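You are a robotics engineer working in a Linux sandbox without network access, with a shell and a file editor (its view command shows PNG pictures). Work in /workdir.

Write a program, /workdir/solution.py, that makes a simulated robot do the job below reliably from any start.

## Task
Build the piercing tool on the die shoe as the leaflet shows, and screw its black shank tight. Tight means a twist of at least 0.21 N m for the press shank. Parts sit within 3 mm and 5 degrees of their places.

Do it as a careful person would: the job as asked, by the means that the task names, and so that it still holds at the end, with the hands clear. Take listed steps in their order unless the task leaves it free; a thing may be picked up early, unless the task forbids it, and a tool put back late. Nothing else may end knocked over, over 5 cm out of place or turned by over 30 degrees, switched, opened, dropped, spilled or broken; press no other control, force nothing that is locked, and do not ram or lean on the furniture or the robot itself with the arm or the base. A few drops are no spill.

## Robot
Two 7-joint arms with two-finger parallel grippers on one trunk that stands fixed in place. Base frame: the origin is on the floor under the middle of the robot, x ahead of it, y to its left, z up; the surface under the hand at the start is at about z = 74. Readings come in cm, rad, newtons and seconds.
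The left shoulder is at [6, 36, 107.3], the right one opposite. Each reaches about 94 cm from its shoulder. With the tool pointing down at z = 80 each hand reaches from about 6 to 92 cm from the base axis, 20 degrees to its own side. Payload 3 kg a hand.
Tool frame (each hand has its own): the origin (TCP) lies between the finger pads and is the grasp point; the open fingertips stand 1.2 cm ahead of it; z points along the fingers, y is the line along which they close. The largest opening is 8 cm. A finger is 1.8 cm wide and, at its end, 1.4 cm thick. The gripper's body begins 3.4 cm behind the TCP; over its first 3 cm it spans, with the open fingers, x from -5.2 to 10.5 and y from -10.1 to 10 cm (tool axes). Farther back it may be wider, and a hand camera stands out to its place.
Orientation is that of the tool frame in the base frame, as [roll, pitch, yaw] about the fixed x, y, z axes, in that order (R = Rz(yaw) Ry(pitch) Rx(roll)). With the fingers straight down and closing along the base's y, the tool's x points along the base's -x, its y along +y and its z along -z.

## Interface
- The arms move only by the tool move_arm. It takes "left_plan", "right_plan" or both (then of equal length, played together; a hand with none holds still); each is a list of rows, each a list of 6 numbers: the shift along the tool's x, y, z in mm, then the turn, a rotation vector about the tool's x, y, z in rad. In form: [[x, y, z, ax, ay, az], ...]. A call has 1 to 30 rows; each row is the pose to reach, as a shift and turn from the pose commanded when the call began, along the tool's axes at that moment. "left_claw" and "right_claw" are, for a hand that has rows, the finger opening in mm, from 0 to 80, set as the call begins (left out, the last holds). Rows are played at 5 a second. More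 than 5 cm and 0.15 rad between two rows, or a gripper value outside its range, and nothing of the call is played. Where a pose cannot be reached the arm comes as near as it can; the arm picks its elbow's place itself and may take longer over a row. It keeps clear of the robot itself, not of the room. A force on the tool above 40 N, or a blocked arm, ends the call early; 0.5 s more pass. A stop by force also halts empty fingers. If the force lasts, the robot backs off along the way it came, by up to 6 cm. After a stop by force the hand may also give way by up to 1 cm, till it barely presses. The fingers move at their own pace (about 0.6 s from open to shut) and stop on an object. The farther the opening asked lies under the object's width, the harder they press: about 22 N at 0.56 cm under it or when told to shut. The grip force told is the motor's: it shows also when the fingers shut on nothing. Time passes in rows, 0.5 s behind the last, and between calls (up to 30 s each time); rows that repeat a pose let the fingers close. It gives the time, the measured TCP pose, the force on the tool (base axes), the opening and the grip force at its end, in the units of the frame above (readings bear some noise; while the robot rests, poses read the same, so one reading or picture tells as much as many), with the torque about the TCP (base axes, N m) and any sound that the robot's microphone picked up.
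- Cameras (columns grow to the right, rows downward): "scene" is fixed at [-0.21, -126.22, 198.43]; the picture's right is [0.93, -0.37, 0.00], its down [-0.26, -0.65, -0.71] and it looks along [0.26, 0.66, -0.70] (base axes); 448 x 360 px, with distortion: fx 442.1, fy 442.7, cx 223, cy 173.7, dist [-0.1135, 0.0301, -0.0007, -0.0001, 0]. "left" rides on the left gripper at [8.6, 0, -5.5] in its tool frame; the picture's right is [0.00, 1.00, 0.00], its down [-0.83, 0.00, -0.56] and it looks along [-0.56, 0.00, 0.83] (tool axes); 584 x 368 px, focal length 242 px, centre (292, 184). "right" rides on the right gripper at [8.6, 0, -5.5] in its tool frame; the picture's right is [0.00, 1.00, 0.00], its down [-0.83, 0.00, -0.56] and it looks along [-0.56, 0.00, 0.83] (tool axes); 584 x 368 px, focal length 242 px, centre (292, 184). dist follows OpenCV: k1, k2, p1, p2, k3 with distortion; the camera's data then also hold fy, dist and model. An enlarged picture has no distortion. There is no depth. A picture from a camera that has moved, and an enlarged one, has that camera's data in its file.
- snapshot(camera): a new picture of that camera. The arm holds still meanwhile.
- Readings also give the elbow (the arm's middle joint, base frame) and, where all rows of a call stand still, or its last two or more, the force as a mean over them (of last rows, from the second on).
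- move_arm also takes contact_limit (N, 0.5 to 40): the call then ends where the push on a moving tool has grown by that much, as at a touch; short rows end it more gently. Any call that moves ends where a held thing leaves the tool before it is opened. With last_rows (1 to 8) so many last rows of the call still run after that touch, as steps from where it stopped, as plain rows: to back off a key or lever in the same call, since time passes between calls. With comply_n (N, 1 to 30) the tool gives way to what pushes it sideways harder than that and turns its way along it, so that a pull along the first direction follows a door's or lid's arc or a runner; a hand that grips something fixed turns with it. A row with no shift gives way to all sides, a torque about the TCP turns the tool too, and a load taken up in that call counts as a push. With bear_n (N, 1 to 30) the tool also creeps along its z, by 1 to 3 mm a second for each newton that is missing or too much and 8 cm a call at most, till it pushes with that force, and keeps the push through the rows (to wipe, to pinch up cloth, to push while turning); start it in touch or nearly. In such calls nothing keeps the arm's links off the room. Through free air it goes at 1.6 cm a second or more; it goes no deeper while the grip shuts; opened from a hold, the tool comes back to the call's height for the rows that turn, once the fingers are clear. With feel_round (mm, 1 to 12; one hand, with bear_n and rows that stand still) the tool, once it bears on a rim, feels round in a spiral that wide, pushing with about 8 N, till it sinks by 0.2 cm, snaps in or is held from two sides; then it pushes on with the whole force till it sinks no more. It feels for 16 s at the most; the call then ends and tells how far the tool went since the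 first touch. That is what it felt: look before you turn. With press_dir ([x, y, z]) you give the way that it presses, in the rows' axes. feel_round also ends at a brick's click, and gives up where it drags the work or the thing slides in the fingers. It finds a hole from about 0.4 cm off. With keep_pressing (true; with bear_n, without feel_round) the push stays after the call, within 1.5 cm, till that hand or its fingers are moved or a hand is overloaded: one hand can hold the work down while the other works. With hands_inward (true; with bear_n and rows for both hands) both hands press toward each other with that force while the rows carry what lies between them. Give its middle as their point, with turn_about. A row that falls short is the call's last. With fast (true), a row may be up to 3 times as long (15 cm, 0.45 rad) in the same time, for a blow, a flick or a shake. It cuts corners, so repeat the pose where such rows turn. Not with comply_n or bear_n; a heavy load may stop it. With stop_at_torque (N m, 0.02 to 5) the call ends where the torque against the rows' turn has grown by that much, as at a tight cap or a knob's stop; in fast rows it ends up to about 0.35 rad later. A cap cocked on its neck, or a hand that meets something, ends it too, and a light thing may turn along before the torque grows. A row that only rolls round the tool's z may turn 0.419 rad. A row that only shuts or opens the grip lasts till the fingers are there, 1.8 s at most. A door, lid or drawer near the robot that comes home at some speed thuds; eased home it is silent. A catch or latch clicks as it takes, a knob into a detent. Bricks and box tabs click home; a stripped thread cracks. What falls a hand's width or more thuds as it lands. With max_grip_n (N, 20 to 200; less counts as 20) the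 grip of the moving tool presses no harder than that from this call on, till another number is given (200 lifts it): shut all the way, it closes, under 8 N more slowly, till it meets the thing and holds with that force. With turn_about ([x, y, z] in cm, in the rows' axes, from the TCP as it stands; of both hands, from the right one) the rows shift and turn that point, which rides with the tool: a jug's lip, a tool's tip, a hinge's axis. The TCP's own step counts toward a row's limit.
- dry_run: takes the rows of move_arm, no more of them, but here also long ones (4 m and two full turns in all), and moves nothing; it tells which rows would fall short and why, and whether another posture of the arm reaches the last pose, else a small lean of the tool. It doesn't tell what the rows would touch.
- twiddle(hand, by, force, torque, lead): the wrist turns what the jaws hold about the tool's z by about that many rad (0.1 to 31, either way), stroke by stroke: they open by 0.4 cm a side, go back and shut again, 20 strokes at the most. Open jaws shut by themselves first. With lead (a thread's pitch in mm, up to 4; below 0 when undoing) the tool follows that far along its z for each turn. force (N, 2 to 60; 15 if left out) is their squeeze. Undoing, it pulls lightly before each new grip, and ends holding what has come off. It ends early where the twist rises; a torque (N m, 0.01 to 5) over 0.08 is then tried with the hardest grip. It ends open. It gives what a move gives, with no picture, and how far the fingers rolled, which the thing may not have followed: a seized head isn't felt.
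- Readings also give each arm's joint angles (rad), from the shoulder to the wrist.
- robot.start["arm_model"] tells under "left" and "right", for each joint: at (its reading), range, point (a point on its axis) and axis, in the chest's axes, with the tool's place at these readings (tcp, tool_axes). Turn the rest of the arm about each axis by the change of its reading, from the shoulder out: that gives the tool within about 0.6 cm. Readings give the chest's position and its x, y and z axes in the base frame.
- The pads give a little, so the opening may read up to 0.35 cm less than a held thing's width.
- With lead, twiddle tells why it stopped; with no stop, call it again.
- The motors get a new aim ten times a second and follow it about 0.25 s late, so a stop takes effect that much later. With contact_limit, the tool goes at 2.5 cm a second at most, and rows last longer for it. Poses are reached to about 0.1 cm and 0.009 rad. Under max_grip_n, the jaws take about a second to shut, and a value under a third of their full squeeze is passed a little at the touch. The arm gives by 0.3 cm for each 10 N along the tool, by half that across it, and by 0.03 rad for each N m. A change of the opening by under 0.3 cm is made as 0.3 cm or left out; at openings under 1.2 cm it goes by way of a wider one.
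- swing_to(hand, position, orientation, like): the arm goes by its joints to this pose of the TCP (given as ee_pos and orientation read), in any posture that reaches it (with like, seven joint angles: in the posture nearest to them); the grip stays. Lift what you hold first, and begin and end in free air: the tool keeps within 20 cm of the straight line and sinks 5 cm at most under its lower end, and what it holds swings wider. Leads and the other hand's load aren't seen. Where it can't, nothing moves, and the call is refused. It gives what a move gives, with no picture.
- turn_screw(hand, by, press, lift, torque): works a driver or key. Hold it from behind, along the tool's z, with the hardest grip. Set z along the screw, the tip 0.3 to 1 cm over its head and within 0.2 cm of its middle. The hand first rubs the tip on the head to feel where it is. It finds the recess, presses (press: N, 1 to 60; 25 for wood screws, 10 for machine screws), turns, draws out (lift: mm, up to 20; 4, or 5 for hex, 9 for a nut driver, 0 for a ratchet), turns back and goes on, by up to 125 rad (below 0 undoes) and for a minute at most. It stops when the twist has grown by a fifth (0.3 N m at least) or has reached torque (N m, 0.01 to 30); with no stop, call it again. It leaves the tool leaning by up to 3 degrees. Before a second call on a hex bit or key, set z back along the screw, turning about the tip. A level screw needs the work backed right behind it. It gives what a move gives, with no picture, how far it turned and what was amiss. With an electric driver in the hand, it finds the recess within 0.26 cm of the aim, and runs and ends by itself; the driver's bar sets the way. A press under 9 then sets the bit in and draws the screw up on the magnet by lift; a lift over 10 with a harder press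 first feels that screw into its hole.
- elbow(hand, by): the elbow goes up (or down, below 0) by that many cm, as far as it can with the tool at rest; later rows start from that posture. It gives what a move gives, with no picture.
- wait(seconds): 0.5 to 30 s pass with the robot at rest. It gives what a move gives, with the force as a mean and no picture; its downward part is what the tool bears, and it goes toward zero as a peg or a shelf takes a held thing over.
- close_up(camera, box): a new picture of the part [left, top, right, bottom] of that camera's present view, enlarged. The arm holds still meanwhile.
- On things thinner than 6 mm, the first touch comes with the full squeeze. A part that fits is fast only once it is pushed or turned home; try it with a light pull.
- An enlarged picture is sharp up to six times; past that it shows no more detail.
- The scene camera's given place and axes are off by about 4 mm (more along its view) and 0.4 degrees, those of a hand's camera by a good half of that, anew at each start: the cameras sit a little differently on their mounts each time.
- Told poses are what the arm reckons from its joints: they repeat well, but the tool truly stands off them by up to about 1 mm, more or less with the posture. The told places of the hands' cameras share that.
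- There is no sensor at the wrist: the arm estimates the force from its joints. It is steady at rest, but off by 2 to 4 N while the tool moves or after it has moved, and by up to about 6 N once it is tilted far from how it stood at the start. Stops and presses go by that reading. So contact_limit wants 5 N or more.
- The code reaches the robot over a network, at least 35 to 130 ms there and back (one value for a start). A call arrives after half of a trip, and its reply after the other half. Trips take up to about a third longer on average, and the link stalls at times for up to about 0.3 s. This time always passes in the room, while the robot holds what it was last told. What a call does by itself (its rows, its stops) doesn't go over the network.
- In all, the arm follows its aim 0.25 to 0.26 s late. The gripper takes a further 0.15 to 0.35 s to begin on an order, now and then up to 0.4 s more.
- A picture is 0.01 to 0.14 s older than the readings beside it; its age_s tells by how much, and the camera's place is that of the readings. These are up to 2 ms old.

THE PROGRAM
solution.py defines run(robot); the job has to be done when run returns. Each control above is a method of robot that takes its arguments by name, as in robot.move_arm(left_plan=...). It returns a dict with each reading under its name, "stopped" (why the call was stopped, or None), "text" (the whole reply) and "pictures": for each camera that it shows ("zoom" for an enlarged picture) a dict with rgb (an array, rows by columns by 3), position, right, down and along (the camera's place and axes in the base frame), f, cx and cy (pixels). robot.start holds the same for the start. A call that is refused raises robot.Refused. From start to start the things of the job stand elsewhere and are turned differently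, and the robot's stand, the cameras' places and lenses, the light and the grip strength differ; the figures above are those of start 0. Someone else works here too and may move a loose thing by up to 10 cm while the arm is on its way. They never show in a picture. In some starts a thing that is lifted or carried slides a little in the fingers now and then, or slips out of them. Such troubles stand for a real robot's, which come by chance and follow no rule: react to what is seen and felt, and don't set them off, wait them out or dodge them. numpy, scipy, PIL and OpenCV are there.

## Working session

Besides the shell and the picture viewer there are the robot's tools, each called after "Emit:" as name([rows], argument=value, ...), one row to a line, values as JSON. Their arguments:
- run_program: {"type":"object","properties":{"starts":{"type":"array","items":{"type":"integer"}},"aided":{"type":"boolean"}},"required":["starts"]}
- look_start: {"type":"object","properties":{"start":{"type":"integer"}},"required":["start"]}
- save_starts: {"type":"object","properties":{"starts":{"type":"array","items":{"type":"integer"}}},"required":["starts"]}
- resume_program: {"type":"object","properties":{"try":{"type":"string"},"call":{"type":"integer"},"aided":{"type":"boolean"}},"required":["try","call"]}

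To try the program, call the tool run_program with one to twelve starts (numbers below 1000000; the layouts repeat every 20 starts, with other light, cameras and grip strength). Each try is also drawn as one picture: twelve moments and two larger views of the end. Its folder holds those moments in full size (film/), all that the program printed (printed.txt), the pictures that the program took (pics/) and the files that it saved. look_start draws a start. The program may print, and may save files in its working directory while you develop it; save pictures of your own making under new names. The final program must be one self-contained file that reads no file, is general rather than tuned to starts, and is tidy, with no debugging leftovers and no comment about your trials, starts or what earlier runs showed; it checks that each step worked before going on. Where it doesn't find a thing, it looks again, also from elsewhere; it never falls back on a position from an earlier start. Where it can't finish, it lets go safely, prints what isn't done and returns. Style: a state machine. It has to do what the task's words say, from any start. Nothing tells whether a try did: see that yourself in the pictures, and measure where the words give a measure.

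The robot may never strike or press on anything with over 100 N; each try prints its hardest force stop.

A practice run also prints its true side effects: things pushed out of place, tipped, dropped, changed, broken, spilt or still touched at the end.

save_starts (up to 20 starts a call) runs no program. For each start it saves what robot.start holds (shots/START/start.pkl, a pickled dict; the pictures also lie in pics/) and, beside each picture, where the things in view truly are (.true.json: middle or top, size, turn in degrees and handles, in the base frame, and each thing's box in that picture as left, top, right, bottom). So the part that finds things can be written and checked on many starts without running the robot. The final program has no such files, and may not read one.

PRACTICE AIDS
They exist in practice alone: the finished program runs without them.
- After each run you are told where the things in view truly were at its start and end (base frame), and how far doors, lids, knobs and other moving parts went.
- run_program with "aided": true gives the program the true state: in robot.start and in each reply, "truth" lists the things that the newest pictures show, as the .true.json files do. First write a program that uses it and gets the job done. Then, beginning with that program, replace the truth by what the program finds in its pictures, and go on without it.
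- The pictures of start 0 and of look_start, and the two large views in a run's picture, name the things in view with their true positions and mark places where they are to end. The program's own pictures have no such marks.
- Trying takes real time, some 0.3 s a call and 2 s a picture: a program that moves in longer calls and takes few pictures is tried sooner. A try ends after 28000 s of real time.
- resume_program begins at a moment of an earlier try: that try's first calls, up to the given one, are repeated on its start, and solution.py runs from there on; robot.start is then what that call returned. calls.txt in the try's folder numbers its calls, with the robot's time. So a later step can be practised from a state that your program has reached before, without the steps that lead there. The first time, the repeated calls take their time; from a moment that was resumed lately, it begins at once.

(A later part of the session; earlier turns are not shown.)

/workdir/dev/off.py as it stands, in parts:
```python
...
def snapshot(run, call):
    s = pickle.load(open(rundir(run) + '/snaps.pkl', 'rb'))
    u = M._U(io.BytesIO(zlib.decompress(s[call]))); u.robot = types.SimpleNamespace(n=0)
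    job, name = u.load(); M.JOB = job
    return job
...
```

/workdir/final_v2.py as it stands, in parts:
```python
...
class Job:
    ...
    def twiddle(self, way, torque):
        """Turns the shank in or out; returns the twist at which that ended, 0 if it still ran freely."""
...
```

```bash
cd /workdir && sed -n 1770,1840p solution.py; grep -n "^TWIST\|^TIGHT" solution.py; cat dev/tw.py; cat dev/hooks.py | head -80
```

```text
                break
            yielding = 0.012 * (force - np.clip(force, -3, 3))[:2]
            hand.move(shifted(hand.aim, np.r_[yielding, -0.18 if short > 0.25 and force[2] < 25 else -0.12]), settle=3)
        self.go(shifted(home, 2 * Z), raised_to(home, max(self.bench.top + 17.5, home[2, 3] + 4)), settle=1)
        hand.set_fingers(part.kind.width + SLACK)
        if abs(short) > 0.2:
            raise Setback(f"the {part.kind.name} could not be pressed home")
        return self.check

    def height_over_seat(self):
        """Looks for the part in or over its seat and updates its pose."""
        part = self.part
        seat = Thing(part.kind, self.seat())
        sighting = Sighting(seat, self.look_at(seat), self.others).search([Z], 2.0).search([X, Y, Z], 0.15)
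        sighting.refine([0.05, 0.05, 0.2, 0.01, 0.01, 0.005 * (not part.kind.round)])
        if sighting.score < SEEN:
            raise Setback(f"the {part.kind.name} is not in its place")
        part.pose = sighting.pose
        return part.pose[2, 3] - seat.pose[2, 3]

    def check(self):
        if self.height_over_seat() > 0.3:
            raise Setback(f"the {self.part.kind.name} is not home")
        self.part.built_in = True
        self.steps.pop(0)
        self.setbacks, self.tried = [], []
        return self.next_step

    # ---- screwing

    def set_on(self):
        """Sets the shank on its stud."""
        hand, entry = self.hand, self.entry()
        hand.move(shifted(entry, -1.3 * Z), shift=0.15, contact_limit=7)
        if entry[2, 3] - hand.pose[2, 3] < 0.3 or not self.holding():
            return self.back_off
        self.part.pose = raised_to(self.seat(), (hand.pose @ self.grip)[2, 3])
        return self.screw

    def straddle(self):
        """Puts the open fingers round the shank on its stud, with the tool's axis along the thread."""
        hand = self.hand
        pose = tool_pose(np.r_[self.seat()[:2, 3], self.part.pose[2, 3] + SHANK.grip], tool_angles(hand.aim)[0])
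        hand.set_fingers(SHANK.width + SPARE)
        self.grip = None
        if norm((pose - hand.pose)[:3, 3]) > 2:
            self.travel(shifted(pose, 3 * Z))
        self.go(pose, shift=0.5, contact_limit=12, settle=1)

    def twiddle(self, way, torque):
        """Turns the shank in or out; returns the twist at which that ended, 0 if it still ran freely."""
        hand = self.hand
        hand.note(self.robot.twiddle(hand=hand.side, by=31 * way, force=22, torque=torque, lead=THREAD_PITCH * way))
        if "rose to the torque" in hand.reading["text"]:
            return torque
        slip = re.search(r"at about ([0-9.]+) N m", hand.reading["text"])
        return float(slip[1]) if slip else 0.0

    def screw(self):
        """Turns the shank in until the twist has been felt twice."""
        self.straddle()
        felt = 0
        for _ in range(6):
            felt += felt < 2 and self.twiddle(1, TWIST) > TIGHT
        self.let_go()
        if self.height_over_seat() > 0.3 and felt:
            return self.unscrew
        if felt < 2:
            raise Setback("the press shank did not get tight")
        return self.check

1259:TIGHT, TWIST = 0.23, 0.3    # N m: what counts as tight, and what is aimed at; the task asks for 0.21
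def experiment(self):
    h = self.hand
    def yaw():
        p = h.picture((200, 100, 400, 226)); t = [t for t in p['truth'] or [] if t['name'] in ('press shank', 'blue top plate', 'punch plate')]
        return [(x['yaw'], x['centre'][2]) for x in t]
    log('Y', yaw())
    for tq in (0.2, 0.3, 0.45, 0.6, 0.9):
        t = self.twiddle(1, tq); log('Y', tq, yaw())
Job.probe = experiment
TIGHT = 0.12


# ======================================================================= dev hooks
import pickle, time, traceback, sys
np.set_printoptions(precision=2, suppress=True, linewidth=200)
_LOG = open('log.txt', 'w')
_SIGHT = []
def log(*a):
    print(*a, file=_LOG, flush=True)
def _fmt(T):
    return f"{T[:3,3]} rv{Rotation.from_matrix(T[:3,:3]).as_rotvec()*100}"
class Spy:
    def __init__(s, robot):
        s.r = robot; s.start = robot.start; s.Refused = robot.Refused; s.n = 0; s.truth = robot.start.get('truth'); s.t = 0
    def __getattr__(s, name):
        f = getattr(s.r, name)
        def call(**k):
            try: o = f(**k)
            except s.Refused as e: log('REFUSED', name, e); print('refused', e); s.n += 1; raise
            s.n += 1
            if o.get('truth'): s.truth = o['truth']
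            s.t = o.get('time', s.t)
            side = k.get('hand') or ('left' if 'left_plan' in k else 'right')
            opts = {a: b for a, b in k.items() if not a.endswith('_plan')}
            if name == 'dry_run':
                if 'every row' not in o['text']: log(f'    #{s.n} dry {side}', o['text'][:150])
            elif name in ('close_up', 'snapshot'):
                for p in o['pictures'].values(): p['n'] = s.n; p['truth'] = o.get('truth')
            else:
                extra = [l for l in o['text'].split('\n') if not l.startswith(('time', 'left_', 'right_', 'chest', 'stops so far', 'left joints', 'right joints'))]
                extra = [l.replace('; the commanded pose now lies on the row\'s line, as far along as the tool got', '').replace('the force on the tool changed by as much as was asked', 'contact') for l in extra]
                T = make_pose(o[side + '_ee_pos'], Rotation.from_euler('xyz', o[side + '_orientation']).as_matrix())
                log(f"    #{s.n} {o['time']:.0f}s {name if name!='move_arm' else ''} {side[0]} {opts or ''} p{T[:3,3]} a{tool_angles(T)*(1,100,100)} F{np.array(o[side+'_ft_force'])} T{np.array(o[side+'_torque'])} o{o[side+'_opening']} g{o[side+'_gripper_force']} el{o[side+'_elbow'][2]:.0f}", *extra)
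            return o
        return call
_refine = Sighting.refine
def refine(self, spread, frame=None):
    before = self.__dict__.get('first')
    out = _refine(self, spread, frame)
    if sys._getframe(1).f_code.co_name not in ('calibrate', 'fit'):
        d = self.pose[:3, 3] - self.first[:3, 3]
        rv = Rotation.from_matrix(self.pose[:3, :3] @ inverse(self.first[:3, :3])).as_rotvec()
        log(f"  SEE {sys._getframe(1).f_code.co_name} {self.kind.name} sc {self.score:.2f} n {[e.shape[1] for _, e in self.shown]} at {self.pose[:3,3]} d {d} r {rv*100}")
        for k, (v, e) in enumerate(self.shown[:2]):
            im = v.rgb[:, :, ::-1].copy()
            for u in v.project(apply(self.pose, e[0])): cv2.circle(im, tuple(np.round(u * 16).astype(int)), 14, (0, 255, 0), -1, cv2.LINE_AA, 4)
            cv2.putText(im, f"{JOB.robot.n} {sys._getframe(1).f_code.co_name} {self.score:.2f}", (3, 18), 0, .6, (255, 255, 0), 2)
            cv2.imwrite(f'fit_{JOB.robot.n:04d}_{k}.jpg', im)
    return out
Sighting.refine = refine
_sinit = Sighting.__init__
def sinit(self, thing, *a, **k):
    self.first = thing.pose; _sinit(self, thing, *a, **k)
Sighting.__init__ = sinit
_cal = Hand.calibrate
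def cal(self, *a):
    ok = _cal(self, *a); log('CAL', self.side, ok, 'mount', self.mount[:3, 3], 'off', self.offset, 'lens', _fmt(self.lens), 'shoe', _fmt(self.shoe) if ok else None); return ok
Hand.calibrate = cal
_mg = Job.measure_grip
def mg(self, *a):
    g = self.grip.copy(); ok = _mg(self, *a)
    log('  GRIP', self.grip[:3, 3], 'was', g[:3, 3], 'turn', Rotation.from_matrix(self.grip[:3, :3] @ g[:3, :3].T).as_rotvec() * 100)
    return ok
Job.measure_grip = mg
_view_of = Hand.view_of
VIEWS = []
def view_of(self, picture):
    v = _view_of(self, picture); VIEWS.append((picture.get('n'), self.side, v.camera, v.tool, v.opening, v.focal, v.centre)); return v
Hand.view_of = view_of
NAMES = {'guide pillar': PILLAR, 'die button': BUTTON, 'bronze pillar collar': COLLAR, 'red rubber spring': SPRING, 'piercing punch': PUNCH, 'yellow stripper plate': STRIPPER,
         'punch plate': HOLDER, 'blue top plate': TOP, 'press shank': SHANK, 'die shoe': SHOE, 'pillar block': BLOCK, 'leaflet': LEAFLET}
def true_thing(t):
    k = NAMES[t['name']]; yaw = np.radians(t['yaw'])
    if k is LEAFLET:
        R = turn(yaw, 0, np.radians(60)); foot = np.array([t['centre'][0], t['centre'][1], 74]) - turn(yaw) @ (0, 9.65, 0)
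        return Thing(k, make_pose(foot + R @ (0, 15.3, -8), R))
    R = turn(yaw, np.radians(t['tilt']))
    return Thing(k, make_pose(np.array(t['centre']) - R[:, 2] * k.shape.height / 2, R))
import io, base64, zlib
RESUME = None
```

```bash
cd /workdir && for r in runs/056_start2* runs/057_start2*; do echo -n "$r: "; awk '{ if ($4=="twiddle") printf "%.0f ", $2-p; p=$2 } END {print ""}' $r/calls.txt; done
```

```text
runs/056_start200: 63 48 16 
runs/056_start201: 64 69 46 
runs/056_start202: 66 36 13 
runs/056_start203: 61 46 12 
runs/056_start204: 62 47 12 
runs/056_start205: 65 36 12 
runs/056_start206: 65 56 13 
runs/056_start207: 66 37 13 
runs/056_start208: 66 36 14 
runs/056_start209: 66 38 29 
runs/057_start210: 68 50 13 
runs/057_start211: 63 47 12 
runs/057_start212: 62 54 13 
runs/057_start213: 65 36 13 
runs/057_start214: 66 48 13 
runs/057_start215: 64 66 63 50 60 51 
runs/057_start216: 65 36 12 
runs/057_start217: 65 36 13 
runs/057_start218: 68 48 13 
runs/057_start219: 63 46 12 
```

```bash
cd /workdir && cat > solution.py <<'EOF'
import numpy as np
def brief(o):
    return [l for l in o['text'].split('\n') if not l.startswith(('chest', 'left joints', 'right joints')) and 'joint' not in l and 'elbow' not in l]
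def shank(robot, side):
    o = robot.snapshot(camera=side)
    return [(t['name'], t['centre'], t['yaw'], t['tilt']) for t in o.get('truth') or [] if t['name'] in ('press shank', 'blue top plate', 'die shoe', 'punch plate')]
def run(robot):
    s = robot.start
    side = 'left' if s['left_ee_pos'][2] < s['right_ee_pos'][2] else 'right'
    print(side, brief(s))
    print(shank(robot, side))
    for i in range(6):
        o = robot.twiddle(hand=side, by=31, force=22, torque=0.3, lead=LEAD)
        print(i, brief(o))
        print(shank(robot, side))
EOF
grep -n "^THREAD_PITCH" final_v2.py; echo "LEAD = $(python3 -c "import final_v2 as f; print(f.THREAD_PITCH)")" >> solution.py; tail -1 solution.py; sed -n 405,428p runs/057_start215/calls.txt
```

```text
1260:THREAD_PITCH = 1.5          # mm
LEAD = 1.5
405 668.2 s move_arm
406 670.0 s move_arm
407 671.6 s move_arm
408 673.8 s move_arm
409 674.2 s dry_run
410 675.2 s move_arm
411 679.3 s move_arm
412 679.4 s close_up
413 680.7 s move_arm
414 680.8 s close_up
415 681.7 s move_arm
416 683.7 s move_arm
417 684.9 s move_arm
418 686.5 s move_arm
419 687.0 s dry_run
420 691.3 s move_arm
421 691.4 s close_up
422 692.5 s move_arm
423 693.3 s move_arm
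424 696.1 s move_arm
425 697.1 s move_arm
426 698.1 s move_arm
427 762.4 s twiddle
428 827.9 s twiddle
```

Emit:
resume_program(try="057_start215", call=426, aided=true)

```text
start 215: the program ran to its end; ended at 1028 s after 13 calls; force stops 1, the hardest at 40 N; side effects: none; picture: runs/058_start215/film.png
truly, at the start (base frame, cm): guide pillar middle [44.9, 37.7, 80.8], turned -87.0 degrees; die button middle [32.0, 5.8, 75.2], turned 177.0 degrees; bronze pillar collar middle [52.0, -4.1, 74.8], turned -3.0 degrees; red rubber spring middle [29.4, -0.9, 75.5], turned -95.0 degrees; piercing punch middle [66.5, 37.9, 77.1], turned 88.0 degrees; guide pillar middle [45.1, 32.9, 80.8], turned -87.0 degrees; die button middle [28.5, 26.4, 75.2], turned 141.0 degrees; bronze pillar collar middle [52.1, 12.1, 74.8], turned 64.0 degrees; red rubber spring middle [43.3, 14.3, 75.5], turned -100.0 degrees; piercing punch middle [37.3, 18.6, 77.1], turned 127.0 degrees; yellow stripper plate middle [31.7, -16.8, 74.5], turned 97.0 degrees; punch plate middle [39.0, -25.0, 76.6], turned -90.0 degrees; blue top plate middle [57.4, -18.0, 74.6], turned -85.0 degrees; press shank middle [45.7, -16.3, 75.4], turned 118.0 degrees; leaflet middle [76.3, -1.9, 87.3], turned -96.0 degrees; pillar block middle [45.3, 30.5, 75.7], turned -87.0 degrees
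truly, at the end (base frame, cm): guide pillar middle [41.9, -7.0, 80.8], turned -45.0 degrees; bronze pillar collar middle [42.0, -7.0, 77.6], turned 11.0 degrees; guide pillar middle [42.1, 7.0, 80.8], turned -33.0 degrees; red rubber spring middle [41.8, -7.0, 80.9], turned 155.0 degrees; yellow stripper plate middle [42.0, 0.0, 78.9], turned 89.0 degrees; punch plate middle [42.0, 0.0, 85.0], turned -92.0 degrees; blue top plate middle [42.0, 0.0, 85.5], turned -92.0 degrees; press shank middle [42.0, 0.0, 88.1], turned 48.0 degrees; die shoe middle [42.0, 0.0, 75.4], turned -90.0 degrees; pillar block middle [45.3, 30.5, 75.7], turned -87.0 degrees; leaflet middle [76.3, -1.9, 87.3], turned -96.0 degrees
hoe', [42.0, 0.0, 75.4], -90.0, 0)]
3 ['time: 923.0', 'left_ee_pos: [41.97, -0.07, 89.8]', 'left_orientation: [-3.135, -0.002, 1.03]', 'left_ft_force: [-0.3, -0.8, -0.1]', 'left_mean force: [-0.41, -0.86, -0.04]', 'left_torque: [-0.09, 0.16, -0.07]', 'left_opening: 3.84', 'left_gripper_force: 0.0', 'right_ee_pos: [37.94, -61.89, 109.38]', 'right_orientation: [-3.137, -0.002, 3.141]', 'right_ft_force: [0.1, -0.2, -1.8]', 'right_mean force: [0.09, -0.25, -1.55]', 'right_torque: [0.06, 0.4, -0.14]', 'right_opening: 4.23', 'right_gripper_force: 0.1', 'stops so far: 1, the hardest at 40 N', 'fingers rolled: 6.807', 'strokes: 5', 'stopped: the twist at the wrist rose to the torque asked for']
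[('punch plate', [42.0, 0.0, 85.0], -92.0, 0), ('blue top plate', [42.0, 0.0, 85.5], -92.0, 0), ('press shank', [42.0, 0.0, 88.1], 49.0, 0), ('die shoe', [42.0, 0.0, 75.4], -90.0, 0)]
4 ['time: 965.5', 'left_ee_pos: [41.98, -0.01, 89.83]', 'left_orientation: [-3.14, -0.001, 0.637]', 'left_ft_force: [0.1, -2.0, 0.3]', 'left_mean force: [0.07, -2.08, 0.38]', 'left_torque: [0.08, -0.02, -0.02]', 'left_opening: 3.84', 'left_gripper_force: 0.0', 'right_ee_pos: [37.94, -61.89, 109.38]', 'right_orientation: [-3.137, -0.002, 3.141]', 'right_ft_force: [0.1, -1.3, -1.0]', 'right_mean force: [0.07, -1.29, -1.03]', 'right_torque: [0.11, 0.29, -0.14]', 'right_opening: 4.23', 'right_gripper_force: 0.1', 'stops so far: 1, the hardest at 40 N', 'fingers rolled: 6.667', 'strokes: 5', 'stopped: the twist at the wrist rose to the torque asked for']
[('punch plate', [42.0, 0.0, 85.0], -92.0, 0), ('blue top plate', [42.0, 0.0, 85.5], -92.0, 0), ('press shank', [42.0, 0.0, 88.1], 49.0, 0), ('die shoe', [42.0, 0.0, 75.4], -90.0, 0)]
5 ['time: 1027.5', 'left_ee_pos: [42.03, 0.06, 89.87]', 'left_orientation: [-3.142, -0.005, -1.651]', 'left_ft_force: [-0.4, 1.7, 0.9]', 'left_mean force: [-0.55, 0.84, 0.86]', 'left_torque: [-0.35, 0.0, -0.05]', 'left_opening: 3.86', 'left_gripper_force: 0.0', 'right_ee_pos: [37.94, -61.89, 109.38]', 'right_orientation: [-3.137, -0.002, 3.141]', 'right_ft_force: [-0.1, -2.0, 0.5]', 'right_mean force: [0.25, -1.99, 0.7]', 'right_torque: [0.07, 0.32, -0.08]', 'right_opening: 4.23', 'right_gripper_force: 0.2', 'stops so far: 1, the hardest at 40 N', 'fingers rolled: 14.835', 'strokes: 6']
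[('punch plate', [42.0, 0.0, 85.0], -92.0, 0), ('blue top plate', [42.0, 0.0, 85.5], -92.0, 0), ('press shank', [42.0, 0.0, 88.1], 48.0, 0), ('die shoe', [42.0, 0.0, 75.4], -90.0, 0)]
```

```bash
cd /workdir && cp final_v2.py solution.py; python3 - <<'EOF'
import re
for l in open('runs/058_start215/printed.txt'):
    l = re.sub(r"'right_[^']*', ", "", l)
    print(l.strip()[:900]); 
EOF
```

```text
left ['time: 698.1', 'left_ee_pos: [41.99, 0.0, 89.98]', 'left_orientation: [-3.14, 0.0, -3.138]', 'left_ft_force: [0.3, -0.1, -0.6]', 'left_torque: [-0.13, 0.19, 0.02]', 'left_opening: 3.7', 'left_gripper_force: 0.0', 'stops so far: 1, the hardest at 40 N']
[('punch plate', [42.0, 0.0, 85.0], -90.0, 0), ('blue top plate', [42.0, 0.0, 85.5], -90.0, 0), ('press shank', [42.0, 0.0, 88.7], 65.0, 0), ('die shoe', [42.0, 0.0, 75.4], -90.0, 0)]
0 ['time: 762.5', 'left_ee_pos: [42.01, 0.05, 89.55]', 'left_orientation: [3.133, 0.004, -0.89]', 'left_ft_force: [-0.9, 1.0, 0.8]', 'left_mean force: [-0.87, 0.97, 0.83]', 'left_torque: [-0.08, -0.1, 0.03]', 'left_opening: 3.86', 'left_gripper_force: 0.0', 'stops so far: 1, the hardest at 40 N', 'fingers rolled: 19.722', 'strokes: 7']
[('punch plate', [42.0, 0.0, 85.0], -90.0, 0), ('blue top plate', [42.0, 0.0, 85.5], -90.0, 0), ('press shank', [42.0, 0.0, 88.2], 11.0, 0), ('die shoe', [42.0, 0.0, 75.4], -90.0, 0)]
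1 ['time: 810.7', 'left_ee_pos: [41.99, 0.02, 89.51]', 'left_orientation: [-3.14, 0.016, -0.142]', 'left_ft_force: [0.1, 1.2, -0.2]', 'left_mean force: [0.09, 1.25, -0.24]', 'left_torque: [-0.22, 0.14, -0.05]', 'left_opening: 3.84', 'left_gripper_force: 0.1', 'stops so far: 1, the hardest at 40 N', 'fingers rolled: 8.587', 'strokes: 5', 'stopped: the twist at the wrist rose to the torque asked for']
[('punch plate', [42.0, 0.0, 85.0], -92.0, 0), ('blue top plate', [42.0, 0.0, 85.5], -92.0, 0), ('press shank', [42.0, 0.0, 88.1], 50.0, 0), ('die shoe', [42.0, 0.0, 75.4], -90.0, 0)]
2 ['time: 872.8', 'left_ee_pos: [42.01, -0.02, 89.68]', 'left_orientation: [3.133, 0.011, -1.531]', 'left_ft_force: [-0.3, 0.7, 1.9]', 'left_mean force: [-0.22, 0.6, 1.47]', 'left_torque: [-0.17, -0.04, 0.04]', 'left_opening: 3.86', 'left_gripper_force: 0.0', 'stops so far: 1, the hardest at 40 N', 'fingers rolled: 13.963', 'strokes: 5']
[('punch plate', [42.0, 0.0, 85.0], -92.0, 0), ('blue top plate', [42.0, 0.0, 85.5], -92.0, 0), ('press shank', [42.0, 0.0, 88.1], 49.0, 0), ('die shoe', [42.0, 0.0, 75.4], -90.0, 0)]
3 ['time: 923.0', 'left_ee_pos: [41.97, -0.07, 89.8]', 'left_orientation: [-3.135, -0.002, 1.03]', 'left_ft_force: [-0.3, -0.8, -0.1]', 'left_mean force: [-0.41, -0.86, -0.04]', 'left_torque: [-0.09, 0.16, -0.07]', 'left_opening: 3.84', 'left_gripper_force: 0.0', 'stops so far: 1, the hardest at 40 N', 'fingers rolled: 6.807', 'strokes: 5', 'stopped: the twist at the wrist rose to the torque asked for']
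[('punch plate', [42.0, 0.0, 85.0], -92.0, 0), ('blue top plate', [42.0, 0.0, 85.5], -92.0, 0), ('press shank', [42.0, 0.0, 88.1], 49.0, 0), ('die shoe', [42.0, 0.0, 75.4], -90.0, 0)]
4 ['time: 965.5', 'left_ee_pos: [41.98, -0.01, 89.83]', 'left_orientation: [-3.14, -0.001, 0.637]', 'left_ft_force: [0.1, -2.0, 0.3]', 'left_mean force: [0.07, -2.08, 0.38]', 'left_torque: [0.08, -0.02, -0.02]', 'left_opening: 3.84', 'left_gripper_force: 0.0', 'stops so far: 1, the hardest at 40 N', 'fingers rolled: 6.667', 'strokes: 5', 'stopped: the twist at the wrist rose to the torque asked for']
[('punch plate', [42.0, 0.0, 85.0], -92.0, 0), ('blue top plate', [42.0, 0.0, 85.5], -92.0, 0), ('press shank', [42.0, 0.0, 88.1], 49.0, 0), ('die shoe', [42.0, 0.0, 75.4], -90.0, 0)]
5 ['time: 1027.5', 'left_ee_pos: [42.03, 0.06, 89.87]', 'left_orientation: [-3.142, -0.005, -1.651]', 'left_ft_force: [-0.4, 1.7, 0.9]', 'left_mean force: [-0.55, 0.84, 0.86]', 'left_torque: [-0.35, 0.0, -0.05]', 'left_opening: 3.86', 'left_gripper_force: 0.0', 'stops so far: 1, the hardest at 40 N', 'fingers rolled: 14.835', 'strokes: 6']
[('punch plate', [42.0, 0.0, 85.0], -92.0, 0), ('blue top plate', [42.0, 0.0, 85.5], -92.0, 0), ('press shank', [42.0, 0.0, 88.1], 48.0, 0), ('die shoe', [42.0, 0.0, 75.4], -90.0, 0)]
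```

```bash
cd /workdir && cat > solution.py <<'EOF'
import numpy as np
def shank(robot, side):
    o = robot.snapshot(camera=side)
    return [(t['name'], t['centre'][2], t['yaw']) for t in o.get('truth') or [] if t['name'] in ('press shank', 'blue top plate')]
def show(tag, o):
    print(tag, 'yaw', o['left_orientation'][2], 'Tz', o['left_torque'][2], 'open', o['left_opening'], 'grip', o['left_gripper_force'], o['stopped'])
def run(robot):
    side = 'left'
    print(robot.start['text'][-300:])
    print(shank(robot, side))
    o = robot.move_arm(left_plan=[[0] * 6] * 6, left_claw=0, max_grip_n=200); show('shut', o)
    for i in range(14):
        o = robot.move_arm(left_plan=[[0, 0, 0, 0, 0, 0.006]] * 3); show('roll', o)
        print('   ', shank(robot, side))
    o = robot.move_arm(left_plan=[[0] * 6] * 6, left_claw=40); show('open', o)
    print(shank(robot, side))
EOF
```

```text
(no output)
```

Emit:
resume_program(try="057_start215", call=432, aided=true)

```text
start 215: the program ran to its end; ended at 1075 s after 32 calls; force stops 0; side effects: none; picture: runs/059_start215/film.png
truly, at the start (base frame, cm): guide pillar middle [44.9, 37.7, 80.8], turned -87.0 degrees; die button middle [32.0, 5.8, 75.2], turned 177.0 degrees; bronze pillar collar middle [52.0, -4.1, 74.8], turned -3.0 degrees; red rubber spring middle [29.4, -0.9, 75.5], turned -95.0 degrees; piercing punch middle [66.5, 37.9, 77.1], turned 88.0 degrees; guide pillar middle [45.1, 32.9, 80.8], turned -87.0 degrees; die button middle [28.5, 26.4, 75.2], turned 141.0 degrees; bronze pillar collar middle [52.1, 12.1, 74.8], turned 64.0 degrees; red rubber spring middle [43.3, 14.3, 75.5], turned -100.0 degrees; piercing punch middle [37.3, 18.6, 77.1], turned 127.0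 degrees; yellow stripper plate middle [31.7, -16.8, 74.5], turned 97.0 degrees; punch plate middle [39.0, -25.0, 76.6], turned -90.0 degrees; blue top plate middle [57.4, -18.0, 74.6], turned -85.0 degrees; press shank middle [45.7, -16.3, 75.4], turned 118.0 degrees; leaflet middle [76.3, -1.9, 87.3], turned -96.0 degrees; pillar block middle [45.3, 30.5, 75.7], turned -87.0 degrees
truly, at the end (base frame, cm): guide pillar middle [41.8, -7.0, 80.8], turned -45.0 degrees; bronze pillar collar middle [41.9, -7.0, 77.6], turned 11.0 degrees; red rubber spring middle [42.1, 7.1, 80.9], turned 43.0 degrees; guide pillar middle [42.2, 7.0, 80.8], turned -27.0 degrees; red rubber spring middle [41.8, -7.0, 80.9], turned 156.0 degrees; yellow stripper plate middle [42.0, 0.0, 78.9], turned 89.0 degrees; punch plate middle [42.0, 0.0, 85.0], turned -92.0 degrees; blue top plate middle [42.0, 0.0, 85.5], turned -93.0 degrees; press shank middle [42.0, 0.0, 88.1], turned 45.0 degrees; die shoe middle [42.0, 0.0, 75.4], turned -90.0 degrees; pillar block middle [45.3, 30.5, 75.7], turned -87.0 degrees; leaflet middle [76.3, -1.9, 87.3], turned -96.0 degrees
.6, 2.449, -0.323, 1.168, -0.41]
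right_elbow: [-4.29, -40.61, 138.0]
chest position: [0.01, 0.02, 107.31]
chest axes: [[1.0, 0.0, 0.0], [0.0, 1.0, 0.0], [0.0, 0.0, 1.0]]
stops so far: 1, the hardest at 40 N
fingers rolled: 7.191
strokes: 5
stopped: the twist at the wrist rose to the torque asked for
[('blue top plate', 85.5, -92.0), ('press shank', 88.1, 47.0)]
shut yaw 0.606 Tz 0.06 open 2.44 grip 30.1 None
roll yaw 0.606 Tz 0.02 open 2.44 grip 29.7 None
    [('blue top plate', 85.5, -92.0), ('press shank', 88.1, 47.0)]
roll yaw 0.604 Tz 0.23 open 2.44 grip 29.7 None
    [('blue top plate', 85.5, -92.0), ('press shank', 88.1, 46.0)]
roll yaw 0.593 Tz 0.24 open 2.44 grip 30.1 None
    [('blue top plate', 85.5, -92.0), ('press shank', 88.1, 46.0)]
roll yaw 0.591 Tz 0.19 open 2.44 grip 30.0 None
    [('blue top plate', 85.5, -92.0), ('press shank', 88.1, 46.0)]
roll yaw 0.585 Tz 0.25 open 2.44 grip 29.6 None
    [('blue top plate', 85.5, -93.0), ('press shank', 88.1, 46.0)]
roll yaw 0.581 Tz 0.23 open 2.44 grip 30.1 None
    [('blue top plate', 85.5, -93.0), ('press shank', 88.1, 46.0)]
roll yaw 0.574 Tz 0.26 open 2.44 grip 30.7 None
    [('blue top plate', 85.5, -93.0), ('press shank', 88.1, 46.0)]
roll yaw 0.565 Tz 0.27 open 2.44 grip 30.3 None
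    [('blue top plate', 85.5, -93.0), ('press shank', 88.1, 46.0)]
roll yaw 0.564 Tz 0.26 open 2.44 grip 30.3 None
    [('blue top plate', 85.5, -93.0), ('press shank', 88.1, 46.0)]
roll yaw 0.557 Tz 0.35 open 2.44 grip 30.1 None
    [('blue top plate', 85.5, -93.0), ('press shank', 88.1, 46.0)]
roll yaw 0.55 Tz 0.32 open 2.44 grip 30.0 None
    [('blue top plate', 85.5, -93.0), ('press shank', 88.1, 46.0)]
roll yaw 0.548 Tz 0.23 open 2.44 grip 29.9 None
    [('blue top plate', 85.5, -93.0), ('press shank', 88.1, 45.0)]
roll yaw 0.541 Tz 0.26 open 2.44 grip 30.7 None
    [('blue top plate', 85.5, -93.0), ('press shank', 88.1, 45.0)]
roll yaw 0.532 Tz 0.28 open 2.44 grip 29.5 None
    [('blue top plate', 85.5, -93.0), ('press shank', 88.1, 45.0)]
open yaw 0.524 Tz -0.05 open 4.03 grip 0.0 None
[('blue top plate', 85.5, -93.0), ('press shank', 88.1, 45.0)]
```

```bash
cd /workdir && cp final_v2.py solution.py; cat runs/059_start215/printed.txt
```

```text
.6, 2.449, -0.323, 1.168, -0.41]
right_elbow: [-4.29, -40.61, 138.0]
chest position: [0.01, 0.02, 107.31]
chest axes: [[1.0, 0.0, 0.0], [0.0, 1.0, 0.0], [0.0, 0.0, 1.0]]
stops so far: 1, the hardest at 40 N
fingers rolled: 7.191
strokes: 5
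stopped: the twist at the wrist rose to the torque asked for
[('blue top plate', 85.5, -92.0), ('press shank', 88.1, 47.0)]
shut yaw 0.606 Tz 0.06 open 2.44 grip 30.1 None
roll yaw 0.606 Tz 0.02 open 2.44 grip 29.7 None
    [('blue top plate', 85.5, -92.0), ('press shank', 88.1, 47.0)]
roll yaw 0.604 Tz 0.23 open 2.44 grip 29.7 None
    [('blue top plate', 85.5, -92.0), ('press shank', 88.1, 46.0)]
roll yaw 0.593 Tz 0.24 open 2.44 grip 30.1 None
    [('blue top plate', 85.5, -92.0), ('press shank', 88.1, 46.0)]
roll yaw 0.591 Tz 0.19 open 2.44 grip 30.0 None
    [('blue top plate', 85.5, -92.0), ('press shank', 88.1, 46.0)]
roll yaw 0.585 Tz 0.25 open 2.44 grip 29.6 None
    [('blue top plate', 85.5, -93.0), ('press shank', 88.1, 46.0)]
roll yaw 0.581 Tz 0.23 open 2.44 grip 30.1 None
    [('blue top plate', 85.5, -93.0), ('press shank', 88.1, 46.0)]
roll yaw 0.574 Tz 0.26 open 2.44 grip 30.7 None
    [('blue top plate', 85.5, -93.0), ('press shank', 88.1, 46.0)]
roll yaw 0.565 Tz 0.27 open 2.44 grip 30.3 None
    [('blue top plate', 85.5, -93.0), ('press shank', 88.1, 46.0)]
roll yaw 0.564 Tz 0.26 open 2.44 grip 30.3 None
    [('blue top plate', 85.5, -93.0), ('press shank', 88.1, 46.0)]
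roll yaw 0.557 Tz 0.35 open 2.44 grip 30.1 None
    [('blue top plate', 85.5, -93.0), ('press shank', 88.1, 46.0)]
roll yaw 0.55 Tz 0.32 open 2.44 grip 30.0 None
    [('blue top plate', 85.5, -93.0), ('press shank', 88.1, 46.0)]
roll yaw 0.548 Tz 0.23 open 2.44 grip 29.9 None
    [('blue top plate', 85.5, -93.0), ('press shank', 88.1, 45.0)]
roll yaw 0.541 Tz 0.26 open 2.44 grip 30.7 None
    [('blue top plate', 85.5, -93.0), ('press shank', 88.1, 45.0)]
roll yaw 0.532 Tz 0.28 open 2.44 grip 29.5 None
    [('blue top plate', 85.5, -93.0), ('press shank', 88.1, 45.0)]
open yaw 0.524 Tz -0.05 open 4.03 grip 0.0 None
[('blue top plate', 85.5, -93.0), ('press shank', 88.1, 45.0)]
```

```bash
cd /workdir && cmp solution.py final_v2.py && cmp solution.py runs/057_start219/solution.py && cmp solution.py runs/056_start200/solution.py && echo "solution.py is the tested build" && python3 -m py_compile solution.py && wc -l solution.py && echo "--- file access / debugging leftovers:" && grep -nE "open\(|pickle|np\.load|imread|imwrite|truth|log\(|TODO|print\(" solution.py; echo "--- printed by the last 20 tries:"; cat runs/056_start2*/printed.txt runs/057_start2*/printed.txt | wc -c
```

```text
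solution.py is the tested build
1881 solution.py
--- file access / debugging leftovers:
360:    image = cv2.GaussianBlur(np.log(rgb.astype(np.float32) + 25), (0, 0), blur)
1870:        print("Not done:", ", ".join(kind.name for kind, _ in self.steps), "-", self.setbacks[-1])
--- printed by the last 20 tries:
0
```

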